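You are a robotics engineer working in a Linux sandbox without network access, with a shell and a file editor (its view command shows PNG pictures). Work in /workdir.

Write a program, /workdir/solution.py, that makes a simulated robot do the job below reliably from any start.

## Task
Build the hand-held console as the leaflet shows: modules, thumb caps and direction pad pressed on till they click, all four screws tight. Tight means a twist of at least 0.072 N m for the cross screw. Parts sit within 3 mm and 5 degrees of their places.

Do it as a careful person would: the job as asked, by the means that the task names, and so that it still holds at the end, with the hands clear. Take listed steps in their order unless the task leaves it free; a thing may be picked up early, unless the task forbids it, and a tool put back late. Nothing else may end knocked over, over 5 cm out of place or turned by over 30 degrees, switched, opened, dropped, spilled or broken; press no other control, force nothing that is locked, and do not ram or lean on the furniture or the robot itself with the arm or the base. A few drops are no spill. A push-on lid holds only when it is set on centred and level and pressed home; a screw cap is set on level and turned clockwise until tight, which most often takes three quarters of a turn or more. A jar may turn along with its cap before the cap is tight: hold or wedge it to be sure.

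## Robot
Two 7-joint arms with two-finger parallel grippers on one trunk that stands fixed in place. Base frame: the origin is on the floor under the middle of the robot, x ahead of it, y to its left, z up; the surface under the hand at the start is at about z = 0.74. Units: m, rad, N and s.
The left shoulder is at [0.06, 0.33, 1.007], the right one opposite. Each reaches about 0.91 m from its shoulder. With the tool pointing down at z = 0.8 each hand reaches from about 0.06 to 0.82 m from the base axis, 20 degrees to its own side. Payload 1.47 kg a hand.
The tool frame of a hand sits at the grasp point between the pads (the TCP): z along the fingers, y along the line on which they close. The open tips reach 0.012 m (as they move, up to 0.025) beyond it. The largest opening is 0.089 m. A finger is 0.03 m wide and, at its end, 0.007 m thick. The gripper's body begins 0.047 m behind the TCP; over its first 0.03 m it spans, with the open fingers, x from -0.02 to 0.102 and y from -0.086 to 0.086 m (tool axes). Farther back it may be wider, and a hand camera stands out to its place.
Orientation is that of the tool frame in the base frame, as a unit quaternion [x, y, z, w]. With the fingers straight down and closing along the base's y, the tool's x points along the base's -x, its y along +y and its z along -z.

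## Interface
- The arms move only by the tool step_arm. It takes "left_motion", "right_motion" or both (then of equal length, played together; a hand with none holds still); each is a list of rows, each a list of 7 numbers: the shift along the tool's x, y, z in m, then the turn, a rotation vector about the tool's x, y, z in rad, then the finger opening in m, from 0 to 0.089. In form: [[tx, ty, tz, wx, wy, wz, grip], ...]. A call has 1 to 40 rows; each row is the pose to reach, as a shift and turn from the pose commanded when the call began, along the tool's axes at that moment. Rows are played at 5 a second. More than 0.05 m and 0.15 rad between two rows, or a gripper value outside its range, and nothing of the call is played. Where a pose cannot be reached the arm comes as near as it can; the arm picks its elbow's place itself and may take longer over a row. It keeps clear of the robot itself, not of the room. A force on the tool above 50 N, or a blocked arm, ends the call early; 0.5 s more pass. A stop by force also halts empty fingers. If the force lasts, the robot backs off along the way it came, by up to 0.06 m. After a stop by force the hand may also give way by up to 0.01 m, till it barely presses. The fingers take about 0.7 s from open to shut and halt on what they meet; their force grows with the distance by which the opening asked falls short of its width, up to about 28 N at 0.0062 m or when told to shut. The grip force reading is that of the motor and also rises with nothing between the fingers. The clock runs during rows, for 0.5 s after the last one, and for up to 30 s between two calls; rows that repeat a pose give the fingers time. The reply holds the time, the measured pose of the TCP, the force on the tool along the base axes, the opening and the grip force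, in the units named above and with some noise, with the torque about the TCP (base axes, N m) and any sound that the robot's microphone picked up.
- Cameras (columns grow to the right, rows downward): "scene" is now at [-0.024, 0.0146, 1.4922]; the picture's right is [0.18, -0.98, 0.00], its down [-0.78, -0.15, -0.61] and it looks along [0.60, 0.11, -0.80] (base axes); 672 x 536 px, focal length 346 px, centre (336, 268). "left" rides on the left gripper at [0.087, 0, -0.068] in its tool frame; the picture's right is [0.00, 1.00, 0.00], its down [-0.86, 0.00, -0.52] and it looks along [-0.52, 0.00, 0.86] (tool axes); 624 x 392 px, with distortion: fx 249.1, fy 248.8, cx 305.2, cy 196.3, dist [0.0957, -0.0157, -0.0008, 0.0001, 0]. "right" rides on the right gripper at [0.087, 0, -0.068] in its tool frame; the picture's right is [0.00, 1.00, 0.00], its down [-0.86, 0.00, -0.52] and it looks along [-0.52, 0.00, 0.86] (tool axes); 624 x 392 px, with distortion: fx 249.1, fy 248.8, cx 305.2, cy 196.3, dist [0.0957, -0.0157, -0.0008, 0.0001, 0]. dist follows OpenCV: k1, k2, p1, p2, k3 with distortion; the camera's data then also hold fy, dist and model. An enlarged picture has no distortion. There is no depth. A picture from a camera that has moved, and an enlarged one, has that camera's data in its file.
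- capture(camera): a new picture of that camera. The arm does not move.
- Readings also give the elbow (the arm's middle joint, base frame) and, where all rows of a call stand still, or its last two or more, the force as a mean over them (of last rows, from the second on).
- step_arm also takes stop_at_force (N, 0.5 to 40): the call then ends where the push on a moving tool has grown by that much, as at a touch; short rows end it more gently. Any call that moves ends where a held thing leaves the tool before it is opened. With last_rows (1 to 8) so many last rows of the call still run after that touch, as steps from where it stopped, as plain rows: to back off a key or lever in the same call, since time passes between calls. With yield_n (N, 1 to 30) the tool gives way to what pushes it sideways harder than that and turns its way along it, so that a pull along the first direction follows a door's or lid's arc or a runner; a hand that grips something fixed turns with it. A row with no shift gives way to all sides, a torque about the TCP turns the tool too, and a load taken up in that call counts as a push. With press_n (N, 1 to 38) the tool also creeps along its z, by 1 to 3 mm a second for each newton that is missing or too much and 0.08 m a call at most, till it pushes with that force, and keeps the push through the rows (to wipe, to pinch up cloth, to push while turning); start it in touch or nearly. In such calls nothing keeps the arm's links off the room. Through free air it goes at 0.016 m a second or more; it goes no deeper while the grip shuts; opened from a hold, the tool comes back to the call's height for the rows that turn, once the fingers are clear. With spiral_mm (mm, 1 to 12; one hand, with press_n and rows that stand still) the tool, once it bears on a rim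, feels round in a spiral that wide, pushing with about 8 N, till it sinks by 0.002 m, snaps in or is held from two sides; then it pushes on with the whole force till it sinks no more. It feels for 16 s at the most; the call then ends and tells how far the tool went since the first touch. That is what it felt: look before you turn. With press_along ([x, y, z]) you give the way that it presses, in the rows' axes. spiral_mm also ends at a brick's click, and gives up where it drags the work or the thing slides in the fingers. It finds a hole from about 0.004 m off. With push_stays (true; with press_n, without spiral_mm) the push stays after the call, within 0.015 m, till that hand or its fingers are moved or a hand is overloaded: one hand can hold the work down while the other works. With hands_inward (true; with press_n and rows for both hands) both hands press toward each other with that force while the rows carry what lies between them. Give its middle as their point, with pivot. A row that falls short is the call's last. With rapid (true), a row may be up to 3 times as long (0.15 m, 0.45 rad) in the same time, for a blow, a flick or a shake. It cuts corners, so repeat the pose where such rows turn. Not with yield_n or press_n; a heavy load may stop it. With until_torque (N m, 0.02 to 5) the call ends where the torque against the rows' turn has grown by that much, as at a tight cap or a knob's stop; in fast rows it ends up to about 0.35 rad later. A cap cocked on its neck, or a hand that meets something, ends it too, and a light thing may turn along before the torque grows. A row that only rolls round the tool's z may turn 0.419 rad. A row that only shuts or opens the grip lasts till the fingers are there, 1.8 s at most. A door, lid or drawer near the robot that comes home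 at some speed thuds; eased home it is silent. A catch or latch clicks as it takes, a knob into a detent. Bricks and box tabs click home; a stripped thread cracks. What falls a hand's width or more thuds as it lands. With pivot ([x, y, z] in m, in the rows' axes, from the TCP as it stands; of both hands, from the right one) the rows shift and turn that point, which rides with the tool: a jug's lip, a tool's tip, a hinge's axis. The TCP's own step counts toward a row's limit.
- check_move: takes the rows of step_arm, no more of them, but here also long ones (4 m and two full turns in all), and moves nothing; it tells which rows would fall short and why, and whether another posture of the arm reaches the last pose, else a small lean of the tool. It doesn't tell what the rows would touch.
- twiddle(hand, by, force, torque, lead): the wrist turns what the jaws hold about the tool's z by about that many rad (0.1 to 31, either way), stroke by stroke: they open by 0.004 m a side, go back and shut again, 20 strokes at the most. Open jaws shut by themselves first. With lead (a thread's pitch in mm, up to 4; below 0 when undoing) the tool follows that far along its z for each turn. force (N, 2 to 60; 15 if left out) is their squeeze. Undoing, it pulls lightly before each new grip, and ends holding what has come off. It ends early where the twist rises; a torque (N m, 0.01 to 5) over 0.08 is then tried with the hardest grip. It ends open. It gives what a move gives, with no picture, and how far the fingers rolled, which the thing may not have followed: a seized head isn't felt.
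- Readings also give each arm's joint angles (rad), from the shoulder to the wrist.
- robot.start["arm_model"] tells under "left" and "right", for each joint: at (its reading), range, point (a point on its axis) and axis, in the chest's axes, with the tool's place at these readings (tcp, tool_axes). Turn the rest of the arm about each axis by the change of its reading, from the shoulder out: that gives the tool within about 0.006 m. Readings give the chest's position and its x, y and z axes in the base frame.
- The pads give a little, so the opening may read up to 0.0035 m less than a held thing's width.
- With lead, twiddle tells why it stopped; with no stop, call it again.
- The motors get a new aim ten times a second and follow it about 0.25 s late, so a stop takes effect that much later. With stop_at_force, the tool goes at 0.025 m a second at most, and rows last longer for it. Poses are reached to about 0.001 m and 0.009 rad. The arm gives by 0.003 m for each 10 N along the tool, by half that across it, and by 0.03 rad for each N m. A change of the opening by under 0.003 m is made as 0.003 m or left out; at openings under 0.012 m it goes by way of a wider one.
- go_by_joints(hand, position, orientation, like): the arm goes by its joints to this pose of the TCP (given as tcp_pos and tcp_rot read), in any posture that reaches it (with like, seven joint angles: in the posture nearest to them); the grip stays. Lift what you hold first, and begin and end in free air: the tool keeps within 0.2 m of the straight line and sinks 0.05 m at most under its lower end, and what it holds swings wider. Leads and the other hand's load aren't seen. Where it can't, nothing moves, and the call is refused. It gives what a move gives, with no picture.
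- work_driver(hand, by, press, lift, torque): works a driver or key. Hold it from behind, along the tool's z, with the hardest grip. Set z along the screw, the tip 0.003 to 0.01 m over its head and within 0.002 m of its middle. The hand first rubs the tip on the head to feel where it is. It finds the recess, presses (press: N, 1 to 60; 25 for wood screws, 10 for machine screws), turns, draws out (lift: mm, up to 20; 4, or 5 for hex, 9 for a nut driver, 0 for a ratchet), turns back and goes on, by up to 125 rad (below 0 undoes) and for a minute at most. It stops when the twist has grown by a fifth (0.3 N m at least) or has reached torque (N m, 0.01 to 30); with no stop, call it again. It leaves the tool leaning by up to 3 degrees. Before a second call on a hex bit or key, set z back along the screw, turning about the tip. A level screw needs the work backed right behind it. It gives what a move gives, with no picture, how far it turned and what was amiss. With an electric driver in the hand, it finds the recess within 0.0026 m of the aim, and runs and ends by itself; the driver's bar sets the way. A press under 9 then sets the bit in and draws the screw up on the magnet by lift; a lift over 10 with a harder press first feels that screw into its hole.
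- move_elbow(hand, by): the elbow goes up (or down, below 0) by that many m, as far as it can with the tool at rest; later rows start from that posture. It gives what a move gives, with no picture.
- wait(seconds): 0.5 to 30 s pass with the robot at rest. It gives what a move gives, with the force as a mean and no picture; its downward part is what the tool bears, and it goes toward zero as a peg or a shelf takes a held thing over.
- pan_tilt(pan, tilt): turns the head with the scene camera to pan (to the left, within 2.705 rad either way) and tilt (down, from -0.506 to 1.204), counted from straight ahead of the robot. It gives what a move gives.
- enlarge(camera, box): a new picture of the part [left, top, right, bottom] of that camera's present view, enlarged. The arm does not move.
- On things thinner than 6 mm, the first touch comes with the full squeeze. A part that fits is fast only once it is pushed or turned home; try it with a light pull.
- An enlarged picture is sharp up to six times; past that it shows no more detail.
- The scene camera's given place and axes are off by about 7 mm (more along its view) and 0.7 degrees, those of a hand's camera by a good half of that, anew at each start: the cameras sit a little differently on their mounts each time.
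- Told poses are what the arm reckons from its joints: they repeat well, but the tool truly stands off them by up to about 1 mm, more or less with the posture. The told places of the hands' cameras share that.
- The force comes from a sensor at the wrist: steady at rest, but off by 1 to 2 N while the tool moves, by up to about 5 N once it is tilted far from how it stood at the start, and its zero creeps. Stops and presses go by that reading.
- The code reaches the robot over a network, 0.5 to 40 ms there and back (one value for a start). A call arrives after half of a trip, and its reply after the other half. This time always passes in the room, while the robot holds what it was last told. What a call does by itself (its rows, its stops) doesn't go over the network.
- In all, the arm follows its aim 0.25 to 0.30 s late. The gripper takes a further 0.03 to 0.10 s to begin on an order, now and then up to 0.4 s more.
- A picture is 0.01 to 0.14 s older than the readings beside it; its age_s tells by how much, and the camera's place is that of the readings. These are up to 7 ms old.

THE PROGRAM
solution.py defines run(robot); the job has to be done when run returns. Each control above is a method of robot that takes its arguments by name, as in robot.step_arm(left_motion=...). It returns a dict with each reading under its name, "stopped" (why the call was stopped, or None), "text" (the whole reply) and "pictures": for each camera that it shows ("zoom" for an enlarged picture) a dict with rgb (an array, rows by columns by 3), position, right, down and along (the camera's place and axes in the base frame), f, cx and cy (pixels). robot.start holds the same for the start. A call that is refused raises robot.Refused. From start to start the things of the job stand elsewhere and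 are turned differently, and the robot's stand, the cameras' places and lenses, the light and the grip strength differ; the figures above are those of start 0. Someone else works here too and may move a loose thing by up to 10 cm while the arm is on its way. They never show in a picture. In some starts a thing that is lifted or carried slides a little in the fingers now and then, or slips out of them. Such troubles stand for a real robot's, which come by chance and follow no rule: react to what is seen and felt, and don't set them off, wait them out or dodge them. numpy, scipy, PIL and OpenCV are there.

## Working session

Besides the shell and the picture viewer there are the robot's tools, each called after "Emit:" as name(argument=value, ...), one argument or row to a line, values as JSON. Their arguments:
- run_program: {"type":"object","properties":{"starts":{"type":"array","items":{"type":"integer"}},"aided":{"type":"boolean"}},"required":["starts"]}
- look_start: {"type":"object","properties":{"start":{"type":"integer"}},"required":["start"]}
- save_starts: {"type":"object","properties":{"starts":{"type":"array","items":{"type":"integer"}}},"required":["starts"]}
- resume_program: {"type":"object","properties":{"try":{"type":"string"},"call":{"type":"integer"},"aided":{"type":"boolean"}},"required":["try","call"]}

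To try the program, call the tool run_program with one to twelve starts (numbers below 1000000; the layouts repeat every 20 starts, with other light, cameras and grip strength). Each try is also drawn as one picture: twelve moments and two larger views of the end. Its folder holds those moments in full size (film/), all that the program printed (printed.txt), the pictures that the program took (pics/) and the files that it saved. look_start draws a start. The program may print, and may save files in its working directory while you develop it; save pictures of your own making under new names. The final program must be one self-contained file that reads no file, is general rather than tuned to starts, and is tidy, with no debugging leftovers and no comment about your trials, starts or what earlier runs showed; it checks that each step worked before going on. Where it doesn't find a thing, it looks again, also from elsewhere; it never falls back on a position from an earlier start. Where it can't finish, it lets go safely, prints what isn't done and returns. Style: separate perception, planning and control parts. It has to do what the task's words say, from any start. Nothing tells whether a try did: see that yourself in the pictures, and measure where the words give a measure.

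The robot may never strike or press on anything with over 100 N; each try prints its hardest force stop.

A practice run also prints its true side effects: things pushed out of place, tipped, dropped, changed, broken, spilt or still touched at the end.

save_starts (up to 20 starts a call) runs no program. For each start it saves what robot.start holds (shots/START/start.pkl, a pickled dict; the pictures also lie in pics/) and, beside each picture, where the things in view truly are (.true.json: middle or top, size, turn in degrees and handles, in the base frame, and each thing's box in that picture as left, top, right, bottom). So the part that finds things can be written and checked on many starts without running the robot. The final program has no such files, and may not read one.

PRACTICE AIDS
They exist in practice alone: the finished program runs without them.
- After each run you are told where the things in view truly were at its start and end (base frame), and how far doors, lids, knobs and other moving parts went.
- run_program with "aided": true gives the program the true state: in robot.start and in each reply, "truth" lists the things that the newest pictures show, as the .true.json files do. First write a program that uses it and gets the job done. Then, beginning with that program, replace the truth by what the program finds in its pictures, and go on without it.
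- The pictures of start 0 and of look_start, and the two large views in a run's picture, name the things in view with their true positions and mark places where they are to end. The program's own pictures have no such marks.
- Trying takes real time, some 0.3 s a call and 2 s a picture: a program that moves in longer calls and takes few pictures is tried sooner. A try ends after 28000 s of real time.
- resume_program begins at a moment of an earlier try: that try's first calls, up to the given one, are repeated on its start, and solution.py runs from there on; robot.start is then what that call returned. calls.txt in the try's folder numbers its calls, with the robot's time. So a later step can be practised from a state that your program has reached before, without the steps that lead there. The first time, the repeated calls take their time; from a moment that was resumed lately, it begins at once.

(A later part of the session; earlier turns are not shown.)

```bash
cd /workdir && wc -l src/* && cat src/g_job*
```

```text
   100 src/a_geometry.py
   320 src/b_models.py
   339 src/c_vision.py
   435 src/d_survey.py
   635 src/e_planning.py
   357 src/f_control.py
   874 src/g_job.py
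  3060 total


# ======================================================================== the job: looking

class Lookout:
    """Moves the cameras to where they are needed, and keeps what they have shown."""

    def __init__(self, robot, hands, room, console, planner):
        self.robot, self.hands, self.room, self.console, self.planner = robot, hands, room, console, planner
        self.head = Camera(robot, "scene", robot.start["pictures"]["scene"])
        self.survey, self.once_free = None, 0.0
        self.taken, self.refuted, self.landmarks, self.last_seen = [], [], [], {}

    def use(self, hand):
        for other in self.hands:
            if other is not hand:
                other.park()
        return hand

    def glance(self, pan=0.1):
        """The bench as the head camera shows it now."""
        self.robot.pan_tilt(pan=pan, tilt=0.88)
        mount = head_mount(self.landmarks)
        camera = View(self.robot.capture(camera="scene")["pictures"]["scene"], mount).camera
        area = np.array([(x, y, BENCH) for x in (0.2, 0.94) for y in (-0.5, 0.7)])
        return Survey([View(picture, mount) for picture in self.head.pictures(camera, area, 0.7 * MM, 8)], BENCH)

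    def note_taken(self, shape, pose):
        self.taken.append((shape, pose))
        self.once_free = np.maximum(self.once_free, self.survey.room(without=self.taken))

    def look_over_bench(self, pan=0.1):
        for hand in self.hands:
            hand.park()
        self.survey, self.taken = self.glance(pan), []
        self.room.survey, foot = self.survey, self.survey.leaflet()
        if foot is not None:
            self.room.foot, self.room.half_width = shift(-0.004 if len(self.landmarks) > 3 else -0.009) @ foot, 0.225

    def open_bench(self):
        """The cells of the survey that show the bench within reach, and neither the leaflet nor a shoulder."""
        survey = self.survey
        points = survey.plan.points
        allowed = (points[..., 0] < 0.9) & (points[..., 1] < 0.6) & (points[..., 1] > -0.47)
        allowed &= ~survey.covered_by(LEAFLET, shift(0.02) @ self.room.foot, 0.012)
        for hand in self.hands:
            sight = np.cross(hand.arm.shoulder - survey.plan.eye, unit(points - survey.plan.eye))
            allowed &= np.linalg.norm(sight, axis=2) > SHOULDER_RADIUS
        return allowed & survey.plan.valid & (points[..., 0] > survey.front_edge())

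    def candidates(self, shape):
        survey, allowed = self.survey, self.open_bench()
        if self.console.pose is not None and shape is not BACK:
            allowed &= ~survey.covered_by(BACK, self.console.pose, 0)
        for place in [place for kind, place in self.taken if kind is shape]:
            allowed &= ~survey.covered_by(shape, place, 8 * MM)
        rated = [(rating * 0.4 ** sum(kind is shape and apart(pose, place) < 0.015
                                      for kind, place in self.refuted), pose)
                 for rating, pose in survey.candidates(shape, allowed)]
        return [pose for _, pose in sorted(rated, key=lambda entry: -entry[0])]

    def as_surveyed(self, shape, pose):
        """Where the head camera shows a part that a hand's camera has found at this pose."""
        return track(shape, flat(*pose[:2, 3], BENCH, yaw_of(pose)), self.survey.views, 0.03).pose

    def hover_over(self, point, distance):
        """Brings a hand's camera over the point. Returns the hand, or None where none gets there."""
        way = self.planner.viewpoint(point, distance, self.hands)
        if np.isinf(way.cost):
            return None
        hand = self.use(way.hand)
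        hand.rise()
        if hand.load is None:
            hand.opening = WIDE_OPEN
        hand.travel(way.goal)
        if hand.load is None and hand.width < WIDE_OPEN - 0.005:
            hand.set_fingers(WIDE_OPEN)
        return hand

    def inspect(self, shape, guess, doubt):
        """Looks closely for the part, lying as it was laid out, near a guessed pose. Returns it, or else None."""
        guess = flat(*guess[:2, 3], BENCH, yaw_of(guess))
        hand = self.hover_over(guess[:3, 3], max(0.19, 1.9 * (shape.radius + doubt)))
        if hand is None:
            return None
        step = float(np.clip(shape.radius / 60, 0.35 * MM, 1.5 * MM))
        wide = hand.photograph(square_round(guess, shape.radius + doubt), step / 2, 2)
        rests = shape.rests if hand.calibrated else np.linspace(-0.008, 0.008, 4)
        rated = recognise(shape, wide, guess[:2, 3] - doubt, guess[:2, 3] + doubt, hand.bench + rests, step)
        poses = [result.pose for rating, result in rated if rating > 0.3 and not self.console.beneath(result.pose)]
        if not poses:
            return None
        rating, result = best_turn(shape, poses[0], hand.photograph(bounds(shape, poses[0], 0.004), most=3), wide, step)
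        if not convincing(shape, rating):
            return None
        return Found(shape, result.pose, Clutter(wide, shape, result.pose, hand.bench))

    def look_round(self, shape, point, doubt):
        """Looks from three sides for a part that may lie any way up near the point. Returns rated fits and pictures."""
        area = square_round(shift(*point), shape.radius + doubt + 0.004)
        hand = self.hover_over(point, max(0.19, 1.9 * (shape.radius + doubt)))
        if hand is None:
            return [], []
        tool, looks = hand.pose, [hand.photograph(area, most=2)]
        for side in (-1, 1):
            asides = [shift(x, side * y)
                      for x, y in ((-0.03, 0.055), (0.03, 0.055), (0, 0.03), (side * 0.04, 0), (0, 0))]
            hand.travel(self.planner.first_within_reach(hand, [tool @ aside for aside in asides]))
            looks.append(hand.photograph(area, most=2))
        layers = [(hand.bench, 0.045)]
        if shape is SCREW and doubt > 0.02:
            layers = [(hand.bench, 2 * MM)]
            if self.console.beneath(shift(*point), doubt):
                layers.append((hand.bench + PLATE - 5 * MM, 6 * MM))
        return recognise_tumbled(shape, looks, point[:2] - doubt, point[:2] + doubt, layers, self.console.admits,
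                                 self.console.blockers()), looks[0]

    def inspect_tumbled(self, shape, point, wide):
        """Looks closely at a point where the `wide` pictures seem to show the part."""
        body = SCREW if shape is LYING_SCREW else shape
        rated, views = self.look_round(body, point, 0.4 * body.radius)
        if not (rated and convincing(shape, rated[0][0])):
            return self.inspect_rolled(shape, shift(*point), 0.008)
        pose = rated[0][1].pose
        if isinstance(shape, Lying):
            pose = spun(pose @ body.own, -UP) @ inverse(shape.own)
        if tilt_of(pose) < (0.2 if shape is LYING_SCREW else TILTED):
            pose = levelled(pose)
        return Found(shape, pose, None if self.console.beneath(pose) else Clutter(wide + views, shape, pose, BENCH))

    def inspect_rolled(self, shape, place, doubt):
        """A screw or screwdriver that falls on the bench mostly comes to lie as before, and is best recognised so."""
        rolls = isinstance(shape, Lying) and not self.console.beneath(place, -doubt)
        return self.inspect(shape, place, doubt) if rolls else None

    def inspect_fallen(self, shape, place, doubt):
        """Looks closely for a part that has fallen about there. Returns None where it is not there."""
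        found = self.inspect_rolled(shape, place, doubt)
        if found is not None:
            return found
        body = SCREW if shape is LYING_SCREW else shape
        point = np.r_[place[:2, 3], BENCH + (0.025 if self.console.beneath(place, 0.02) else 0.008)]
        rated, wide = self.look_round(body, point, doubt)
        points = []
        for point in [apply(result.pose, body.middle) for rating, result in rated if rating > 0.33]:
            if len(points) < 2 and all(np.linalg.norm(point - other) > body.radius for other in points):
                points.append(point)
        return next(filter(None, (self.inspect_tumbled(shape, point, wide) for point in points)), None)

    def sight_shell(self, shell, guess):
        """Looks closely for the console by the shell on its top. Tells whether it is about there."""
        hand = self.hover_over(guess[:3, 3], 0.26)
        if hand is None:
            return False
        views = hand.photograph_beyond(bounds(shell, guess, 0.025), 0.3 * MM)
        result = track(shell, guess, views, 0.025, self.console.blockers(but=shell))
        if result.quality > 0.5:
            self.console.correct(shell, result.pose)
        return result.quality > 0.5

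    def find_console(self):
        """Looks for the console at its last place, and else from afar round that. A fallen part may hide it."""
        shell = self.console.top_shell()
        before = levelled(self.console.pose_of(shell))
        if not self.sight_shell(shell, before):
            self.look_over_bench()
            guesses = search(shell, self.survey.views, before[:2, 3] - 0.13, before[:2, 3] + 0.13, before[2, 3],
                             2.5 * MM, yaw_of(before) + np.arange(-1.5, 1.5, 0.02), 2)
            any(self.sight_shell(shell, guess) for _, guess in guesses)

    def places_behind_console(self):
        """Places along the strip of bench that the console hides from the head camera."""
        if not self.console.fitted:
            return []
        rim = [(x, y, 0) for x in (-0.13, -0.065, 0, 0.065, 0.13) for y in (-0.08, 0.08)]
        rim += [(x, y, 0) for x in (-0.145, 0.145) for y in (-0.03, 0.03)]
        sight = unit((self.console.pose[:3, 3] - self.survey.plan.eye) * [1, 1, 0])
        return [shift(*point) for point in apply(self.console.pose, rim)
                if self.console.beneath(shift(*point - 0.05 * sight), 0.012)]

    def find_behind_console(self, shape):
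        return next(filter(None, (self.inspect(shape, place, 0.04) for place in self.places_behind_console())), None)

    def find_fallen(self, shape):
        """Looks for a part that may lie any way up: at what is new on the bench, in the console and behind it."""
        room, unseen = self.once_free * self.open_bench(), self.places_behind_console()
        if self.console.fitted:
            for shell in (BACK, self.console.top_shell()):
                room *= ~self.survey.covered_by(shell, self.console.pose_of(shell), 3 * MM)
            unseen = [self.console.pose @ shift(x) for x in (0, -0.078, 0.078)] + unseen
        if shape in self.last_seen:
            unseen.sort(key=lambda place: apart(place, self.last_seen[shape]))
        places = [(place, 0.018) for place in self.survey.newcomers(shape, room)[:5]]
        places += [(place, 0.05) for place in unseen]
        return next(filter(None, (self.inspect_fallen(shape, *place) for place in places)), None)

    def find_on_bench(self, shape):
        """Looks over the bench, with the head turned several ways, until a close look confirms the part."""
        for pan in (-0.15, 0.35, 0.1):
            for guess in self.candidates(shape)[:3]:
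                found = self.inspect(shape, guess, 0.045 if shape is BACK else 0.028)
                if found is not None:
                    view = self.survey.views[0]
                    if shape.radius > 0.012:
                        self.landmarks.append((view.told, apply(inverse(view.camera), guess[:3, 3]), found.pose[:3, 3]))
                    return found
                self.refuted.append((shape, guess))
            self.look_over_bench(pan)
        return None

    def find(self, shape):
        """Finds a loose part, wherever it is and however it lies."""
        def at_last_place(look, doubt):
            return lambda _: None if place is None else look(shape, place, doubt)

        def afresh(_):
            if place is not None or (shape is LYING_SCREW and any(kind is not shape for kind, _ in self.taken)):
                self.look_over_bench()
        place = self.last_seen.get(shape)
        if place is None or self.console.leaves_be(shape, place):
            searches = [at_last_place(self.inspect, 0.03), afresh, self.find_on_bench, self.find_behind_console,
                        at_last_place(self.inspect_fallen, 0.045), self.find_fallen]
        else:
            searches = [at_last_place(self.inspect_fallen, 0.045), afresh, self.find_fallen, self.find_on_bench]
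        found = next(filter(None, (look_for(shape) for look_for in searches)), None)
        if found is None:
            raise Setback(f"no {shape.name} is to be seen")
        self.last_seen.pop(shape, None)
        return found

    def calibrate(self, hand, pose):
        """Finds how the hand's camera sits, by looking at the back shell from many sides. Returns the shell's pose."""
        self.use(hand).set_fingers(WIDE_OPEN)
        poses = self.planner.calibration_poses(hand, pose)
        if len(poses) < 3:
            raise Setback("the back shell cannot be seen from enough sides")
        sightings, looks = [], []
        for tool in poses:
            try:
                hand.travel(tool)
            except Setback:
                continue
            views = hand.photograph(bounds(BACK, pose, 0.008), 0.2 * MM, 3)
            looks.append((hand.reading @ CAMERA, views[0].told))
            doubt = 0.014 if len(sightings) < 3 else 0.005
            result = track(BACK, pose, views, doubt, rises=np.arange(0.001 - doubt, doubt, 0.004))
            result = fit(BACK, result.pose, views, [0.005] * 3 + [0.02] * 3, np.array([1.5, 1, 0.6, 0.4]) * MM)
            if result.quality > 0.7:
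                sightings.append((views[0].told, hand.mount, result))
                hand.mount, pose, misses = camera_mount(sightings)
        if len(sightings) < min(5, len(poses)) or np.median(misses) > 1.2 * MM:
            hand.mount = np.eye(4)
            raise Setback("the looks at the back shell do not agree")
        hand.camera_place = CAMERA @ shift(z=camera_advance(looks))
        hand.bench, hand.calibrated = pose[2, 3], True
        return pose

    def sight_loose(self, hand, shape, pose):
        """Measures a part that lies within a few millimetres of the pose. Returns its pose and the pictures."""
        views = hand.photograph(bounds(shape, pose, 0.008), most=2)
        blockers = self.console.blockers()
        if tilt_of(pose) > TILTED:
            result = settle_fit(shape, pose, views, min(0.003, shape.radius / 7), 0.06, blockers)
        else:
            result = track(shape, levelled(pose), views, 0.006, blockers)
        if result.quality < 0.5:
            raise Setback(f"the {shape.name} is no longer where it was")
        return result.pose, views

    def sight_again(self, hand, shape, pose, earlier):
        """Sharpens a part's pose by a second look from another place."""
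< truncated lines 281-579 >
...w_of(hand.pose)
        tool = flat(*apply(pose, step.crown), yaw) @ DOWN @ shift(z=-finger_reach(0))
        hand.set_fingers(0)
        hand.travel(shift(z=0.012) @ tool)
        hand.feel_down(0.02, pace=1 * MM)
        hand.press((10, 18) if self.clicked(step) else (10, 18, 26, 34))
        miss = hand.lowest_point() - apply(self.console.pose @ step.seat, step.crown)[2]
        hand.withdraw()
        return abs(miss) < 2 * MM

    def bring(self, step):
        """Fetches the part and leaves it in its seat. Returns the hand and the part's pose."""
        way = self.fetch(step)
        hand, seat = way.hand, inverse(self.console.pose) @ way.goal
        self.snaps_before[step] = self.snaps()
        self.tried.add(step)
        across = (seat @ way.grip.tool)[:3, 1]
        nudges = [shift(*(x * np.cross(UP, across) + y * across) * MM) for x, y in self.NUDGES]
        if not any(self.lower(hand, step, self.offer(hand, step, nudge @ seat)) for nudge in nudges):
            hand.arm.barred.append(hand.pose)
            raise Setback(f"the {step.shape.name} does not go into its place")
        pose = self.lookout.last_seen[step.shape] = hand.pose @ hand.load.hold
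        hand.let_go(way.grip.width + RELEASE)
        hand.withdraw()
        return hand, pose

    def install(self, step):
        """Fits the step's part. One that an earlier try has left in its seat stays there, unless it would not click.

        A part that caught on the board in an earlier try may have drawn that out of the console.
        """
        if step in self.tried and step.guide is BOARD:
            self.lookout.check_fitted(BOARD_STEP)
        hand, pose = self.lookout.recheck_seat(step) if step in self.snaps_before else (None, None)
        fast = hand is not None and self.clicked(step)
        if pose is None:
            hand, pose = (hand, self.console.pose @ step.seat) if fast else self.bring(step)
        if step.forces and not self.clicked(step):
            self.press_home(hand, step, pose)
            if not self.clicked(step):
                del self.snaps_before[step]
                raise Setback(f"the {step.shape.name} does not click home")
        sits = self.lookout.sight_seated(hand, step) is not None
        if not sits and not (step.forces and self.press_home(hand, step, self.console.pose @ step.seat)):
            if fast:
                del self.snaps_before[step]
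            raise Setback(f"the {step.shape.name} does not sit in its place")
        self.console.fitted.append((step.shape.body, step.seat))
        self.lookout.last_seen.pop(step.shape)


class Fastener:
    """Works with the screwdriver. One hand takes it by the neck, the other takes it over from behind and drives."""

    def __init__(self, hands, console, planner, lookout, handler):
        self.hands, self.console, self.planner, self.lookout, self.handler = hands, console, planner, lookout, handler
        self.home = self.beside = self.driving = None
        self.begun = set()

    def holder(self):
        return next((hand for hand in self.hands if hand.load is not None and hand.load.shape is LYING_DRIVER), None)

    def pick_up(self, hands, home):
        """Takes the screwdriver from the bench with one of the hands, so that it can be laid at its `home`."""
        planner, grips = self.planner, LOOSE_GRIPS[LYING_DRIVER]
        for last in (False, False, True):
            found = self.lookout.find(LYING_DRIVER)
            self.home = found.pose if self.home is None else self.home
            way = planner.choose(found, [(0, self.home if home else levelled(found.pose))], BY_THE_NECK,
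                                 planner.bench_cost, hands)
            if way.cost < 9 or last:
                break
            self.lookout.look_over_bench()
            relay = planner.choose(found, planner.bench_goals(LYING_DRIVER, found.pose, self.lookout.survey), grips,
                                   planner.bench_cost)
            if not relay.cost + 3 < way.cost:
                break
            self.handler.relay(LYING_DRIVER, relay)
        if np.isinf(way.cost):
            raise Setback("no hand reaches the screwdriver")
        self.handler.pick(LYING_DRIVER, way)
        way.hand.set_fingers(0)

    def take_from_behind(self):
        """Returns the hand that drives, with the screwdriver in it."""
        if self.holder() is None:
            self.driving = self.planner.driving_hand()
            self.pick_up([hand for hand in self.hands if hand is not self.driving], home=False)
        giver = self.holder()
        if giver is not self.driving:
            self.lookout.use(giver)
            self.lookout.sight_load(giver)
            self.beside = inverse(spun(giver.load.hold @ LYING_DRIVER.own, UP))
            giver.travel(self.planner.meeting(giver, self.driving, self.beside) @ self.beside)
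            self.lookout.sight_load(giver)
            driver = spun(giver.pose @ giver.load.hold @ LYING_DRIVER.own, giver.pose[:3, 2])
            self.handler.pass_over(giver, self.driving, driver, FROM_BEHIND, HANDLE_WIDTH)
        return self.lookout.use(self.driving)

    def hover(self, hand, step, x, y, height):
        """Brings the tip over a point of the console, measuring both on the way."""
        def target(rise):
            point = apply(self.console.pose, (x, y, height + rise))
            way = self.planner.upright(hand, point, tip_of(hand.load))
            if np.isinf(way.cost):
                raise Setback("the screwdriver does not reach the screw")
            return way.goal
        for rise, doubt, play in ((0.014, 0.008, 6 * MM), (0.002, 0.003, 0)):
            hand.travel(target(rise))
            self.lookout.sight_console(FRONT, self.lookout.photograph_seat(hand, step), doubt)
            self.lookout.sight_blade(hand, play)
        hand.settle(target(0), [tip_of(hand.load)], 0.5 * MM)

    def feel_plate(self, hand, step):
        """Touches the front shell beside the screw. Returns the height of the tip at the touch."""
        self.hover(hand, step, step.seat[0, 3] * 0.87, step.seat[1, 3], PLATE + 0.018)
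        hand.rest()
        if not hand.feel_down(0.03, 2):
            raise Setback("the screwdriver's tip does not meet the front shell")
        touch = apply(hand.pose, tip_of(hand.load))
        error = apply(inverse(self.console.pose), touch)[2] - PLATE
        hand.load.hold = shift(z=error) @ hand.load.hold
        hand.lift(0.017)
        return touch[2] - error

    def tighten(self, step):
        """Drives a screw until it bears the proof torque. The tip in a seated screw is level with the shell's face.

        Where it seems not to be, the screwdriver may have slid in the fingers, so its length is felt anew.
        """
        def height(tool):
            return apply(tool, tip_of(hand.load))[2] - plate
        hand = self.take_from_behind()
        plate = self.feel_plate(hand, step)
        self.hover(hand, step, *step.seat[:2, 3], PLATE + 0.014)
        hand.rest()
        on_head = hand.feel_down(height(hand.pose) + 1.5 * MM, 2)
        beside = height(hand.pose) < 2.5 * MM and step not in self.begun
        hand.lift(0.006)
        if not on_head:
            raise Undone(step)
        if beside:
            raise Setback("the screwdriver's tip misses the screw")
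        self.begun.add(step)
        tight, driven = hand.drive(tip_of(hand.load), plate), hand.pose
        hand.roll(tip_of(hand.load), -0.1, back=3 * MM)
        hand.lift(0.025)
        if tight and height(driven) > 2.6 * MM:
            plate = self.feel_plate(hand, step)
        if not (tight and height(driven) <= 2.6 * MM):
            raise Setback("the screw is not driven home")

    def held_from_behind(self):
        return self.holder() is not None and self.holder() is self.driving and self.beside is not None

    def take_by_the_neck(self):
        """Passes the screwdriver back from the hand that drives to the other one."""
        giver, taker = self.driving, next(hand for hand in self.hands if hand is not self.driving)
        self.lookout.use(giver).travel(self.planner.meeting(taker, giver, self.beside) @ FROM_BEHIND)
        self.lookout.sight_blade(giver)
        driver = spun(giver.pose @ giver.load.hold @ LYING_DRIVER.own, giver.pose[:3, 0])
        self.handler.pass_over(giver, taker, driver, self.beside, giver.load.grip.width)
        own = taker.load.hold @ LYING_DRIVER.own
        wanted = inverse(taker.load.grip.tool) @ LYING_DRIVER.own
        taker.load.hold = spun(own, wanted[:3, 0]) @ inverse(LYING_DRIVER.own)

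    def put_back(self):
        """Lays the screwdriver where it was found, by way of a place on the bench if the holding hand cannot."""
        if self.held_from_behind():
            self.take_by_the_neck()
        self.beside, hand = None, self.holder()
        if hand is not None:
            tool = self.home @ inverse(hand.load.hold)
            if np.isinf(self.planner.tool_cost(hand, tool, hand.load.grip)):
                self.handler.lay_aside(hand)
        if self.holder() is None:
            self.pick_up(self.hands, home=True)
        self.handler.put_down(self.holder(), self.home)
        found = self.lookout.find(LYING_DRIVER)
        if apart(found.pose, self.home) > 0.025 or abs(wrap(yaw_of(found.pose) - yaw_of(self.home))) > 0.3:
            raise Setback("the screwdriver does not lie in its place")


# ======================================================================== the job: the order of work

class Workshop:
    """Builds the console step by step, and takes stock and tries again after a setback."""

    TRIES = 12

    def __init__(self, robot):
        self.robot = robot
        room = Room()
        self.hands = [Hand(robot, side, room) for side in ("left", "right")]
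        self.console = Console()
        self.planner = Planner(self.hands, room, self.console)
        self.lookout = Lookout(robot, self.hands, room, self.console, self.planner)
        self.handler = Handler(self.planner, self.lookout)
        self.fitter = Fitter(self.console, self.planner, self.lookout, self.handler)
        self.fastener = Fastener(self.hands, self.console, self.planner, self.lookout, self.handler)

    def set_up(self):
        """Learns how the cameras sit, and lays the back shell where both hands can work on it."""
        lookout, (left, right) = self.lookout, self.hands
        self.console.pose, self.console.fitted = None, []
        if lookout.survey is None:
            lookout.look_over_bench()
        found = lookout.find(BACK)
        if not left.calibrated:
            found.pose = lookout.calibrate(left, found.pose)
        seen_at = lookout.as_surveyed(BACK, found.pose)
        spot = work_spot(lookout.survey, seen_at, [hand.arm.shoulder for hand in self.hands])
        if not np.allclose(spot, levelled(seen_at)):
            spot = flat(*(spot[:3, 3] + found.pose[:3, 3] - seen_at[:3, 3]),
                        yaw_of(found.pose) + wrap(yaw_of(spot) - yaw_of(seen_at)))
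            way = self.planner.choose(found, [(0, spot)], LOOSE_GRIPS[BACK], self.planner.bench_cost, [left])
            if np.isfinite(way.cost):
                self.handler.relay(BACK, way)
                found = lookout.find(BACK)
        self.console.pose = lookout.calibrate(right, found.pose)
        self.console.fitted = [(BACK, np.eye(4))]
        lookout.look_over_bench()

    def fitting(self, steps):
        return [(f"fit the {step.shape.name}", self.fitter.install, [step]) for step in steps]

    def driver_back(self):
        return "put the screwdriver back", self.fastener.put_back, []

    def tasks(self):
        """What is to be done, in the leaflet's order: each a name, an action and its arguments."""
        return ([("lay out the back shell", self.set_up, [])] + self.fitting(INNER_STEPS + SCREW_STEPS)
                + [("tighten a screw", self.fastener.tighten, [step]) for step in SCREW_STEPS]
                + [self.driver_back()] + self.fitting(OUTER_STEPS))

    def clear_hands(self):
        """Opens fingers that hold nothing to be kept, and lifts both hands."""
        for hand in self.hands:
            if not hand.parked:
                if hand.load is None:
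                    hand.set_fingers(max(hand.opening, hand.width + 8 * MM))
                    hand.withdraw()
                hand.rise()

    def take_stock(self):
        """Lays a held part aside, and makes sure where the console stands."""
        self.clear_hands()
        for hand in self.hands:
            if hand.load is not None and hand.load.shape is not LYING_DRIVER:
                self.handler.lay_aside(hand)
        if self.console.pose is not None:
            self.lookout.find_console()

    def persist(self, action, arguments):
        """Tells whether the action succeeded within a few tries.

        A picture that shows too little can make a fit break down with a ValueError; that is a setback like any other.
        """
        for hand in self.hands:
            hand.arm.barred.clear()
        for attempt in range(self.TRIES):
            try:
                if attempt:
                    self.take_stock()
                action(*arguments)
                return True
            except (Setback, self.robot.Refused, ValueError) as trouble:
                print(f"setback: {trouble}")
                if isinstance(trouble, Slip):
                    self.lookout.last_seen[trouble.shape] = trouble.pose
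        return False

    def work_through(self, tasks):
        """Does the tasks in turn, fitting anew a part that has left its seat. Returns those that are not done."""
        for _ in range(self.TRIES):
            try:
                while tasks and self.persist(*tasks[0][1:]):
                    tasks = tasks[1:]
                break
            except Undone as undone:
                print(f"setback: {undone}")
                self.console.remove(undone.step)
                self.lookout.last_seen[undone.step.shape] = self.console.pose @ undone.step.seat
                tasks = self.fitting([undone.step]) + tasks
                if self.fastener.holder() is not None:
                    tasks.insert(0, self.driver_back())
        return tasks

    def stand_down(self):
        """Lays down whatever is still held and takes the hands clear."""
        if self.fastener.holder() is not None:
            self.persist(self.fastener.put_back, [])
        for hand in self.hands:
            if hand.load is not None and not self.fastener.held_from_behind():
                self.persist(self.handler.lay_aside, [hand])
        self.persist(self.clear_hands, [])
        for hand in self.hands:
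            self.persist(hand.park, [])


def run(robot):
    shop = Workshop(robot)
    left_over = shop.work_through(shop.tasks())
    shop.stand_down()
    print("Not done: " + "; ".join(name for name, _, _ in left_over) if left_over else "The console is built.")
```

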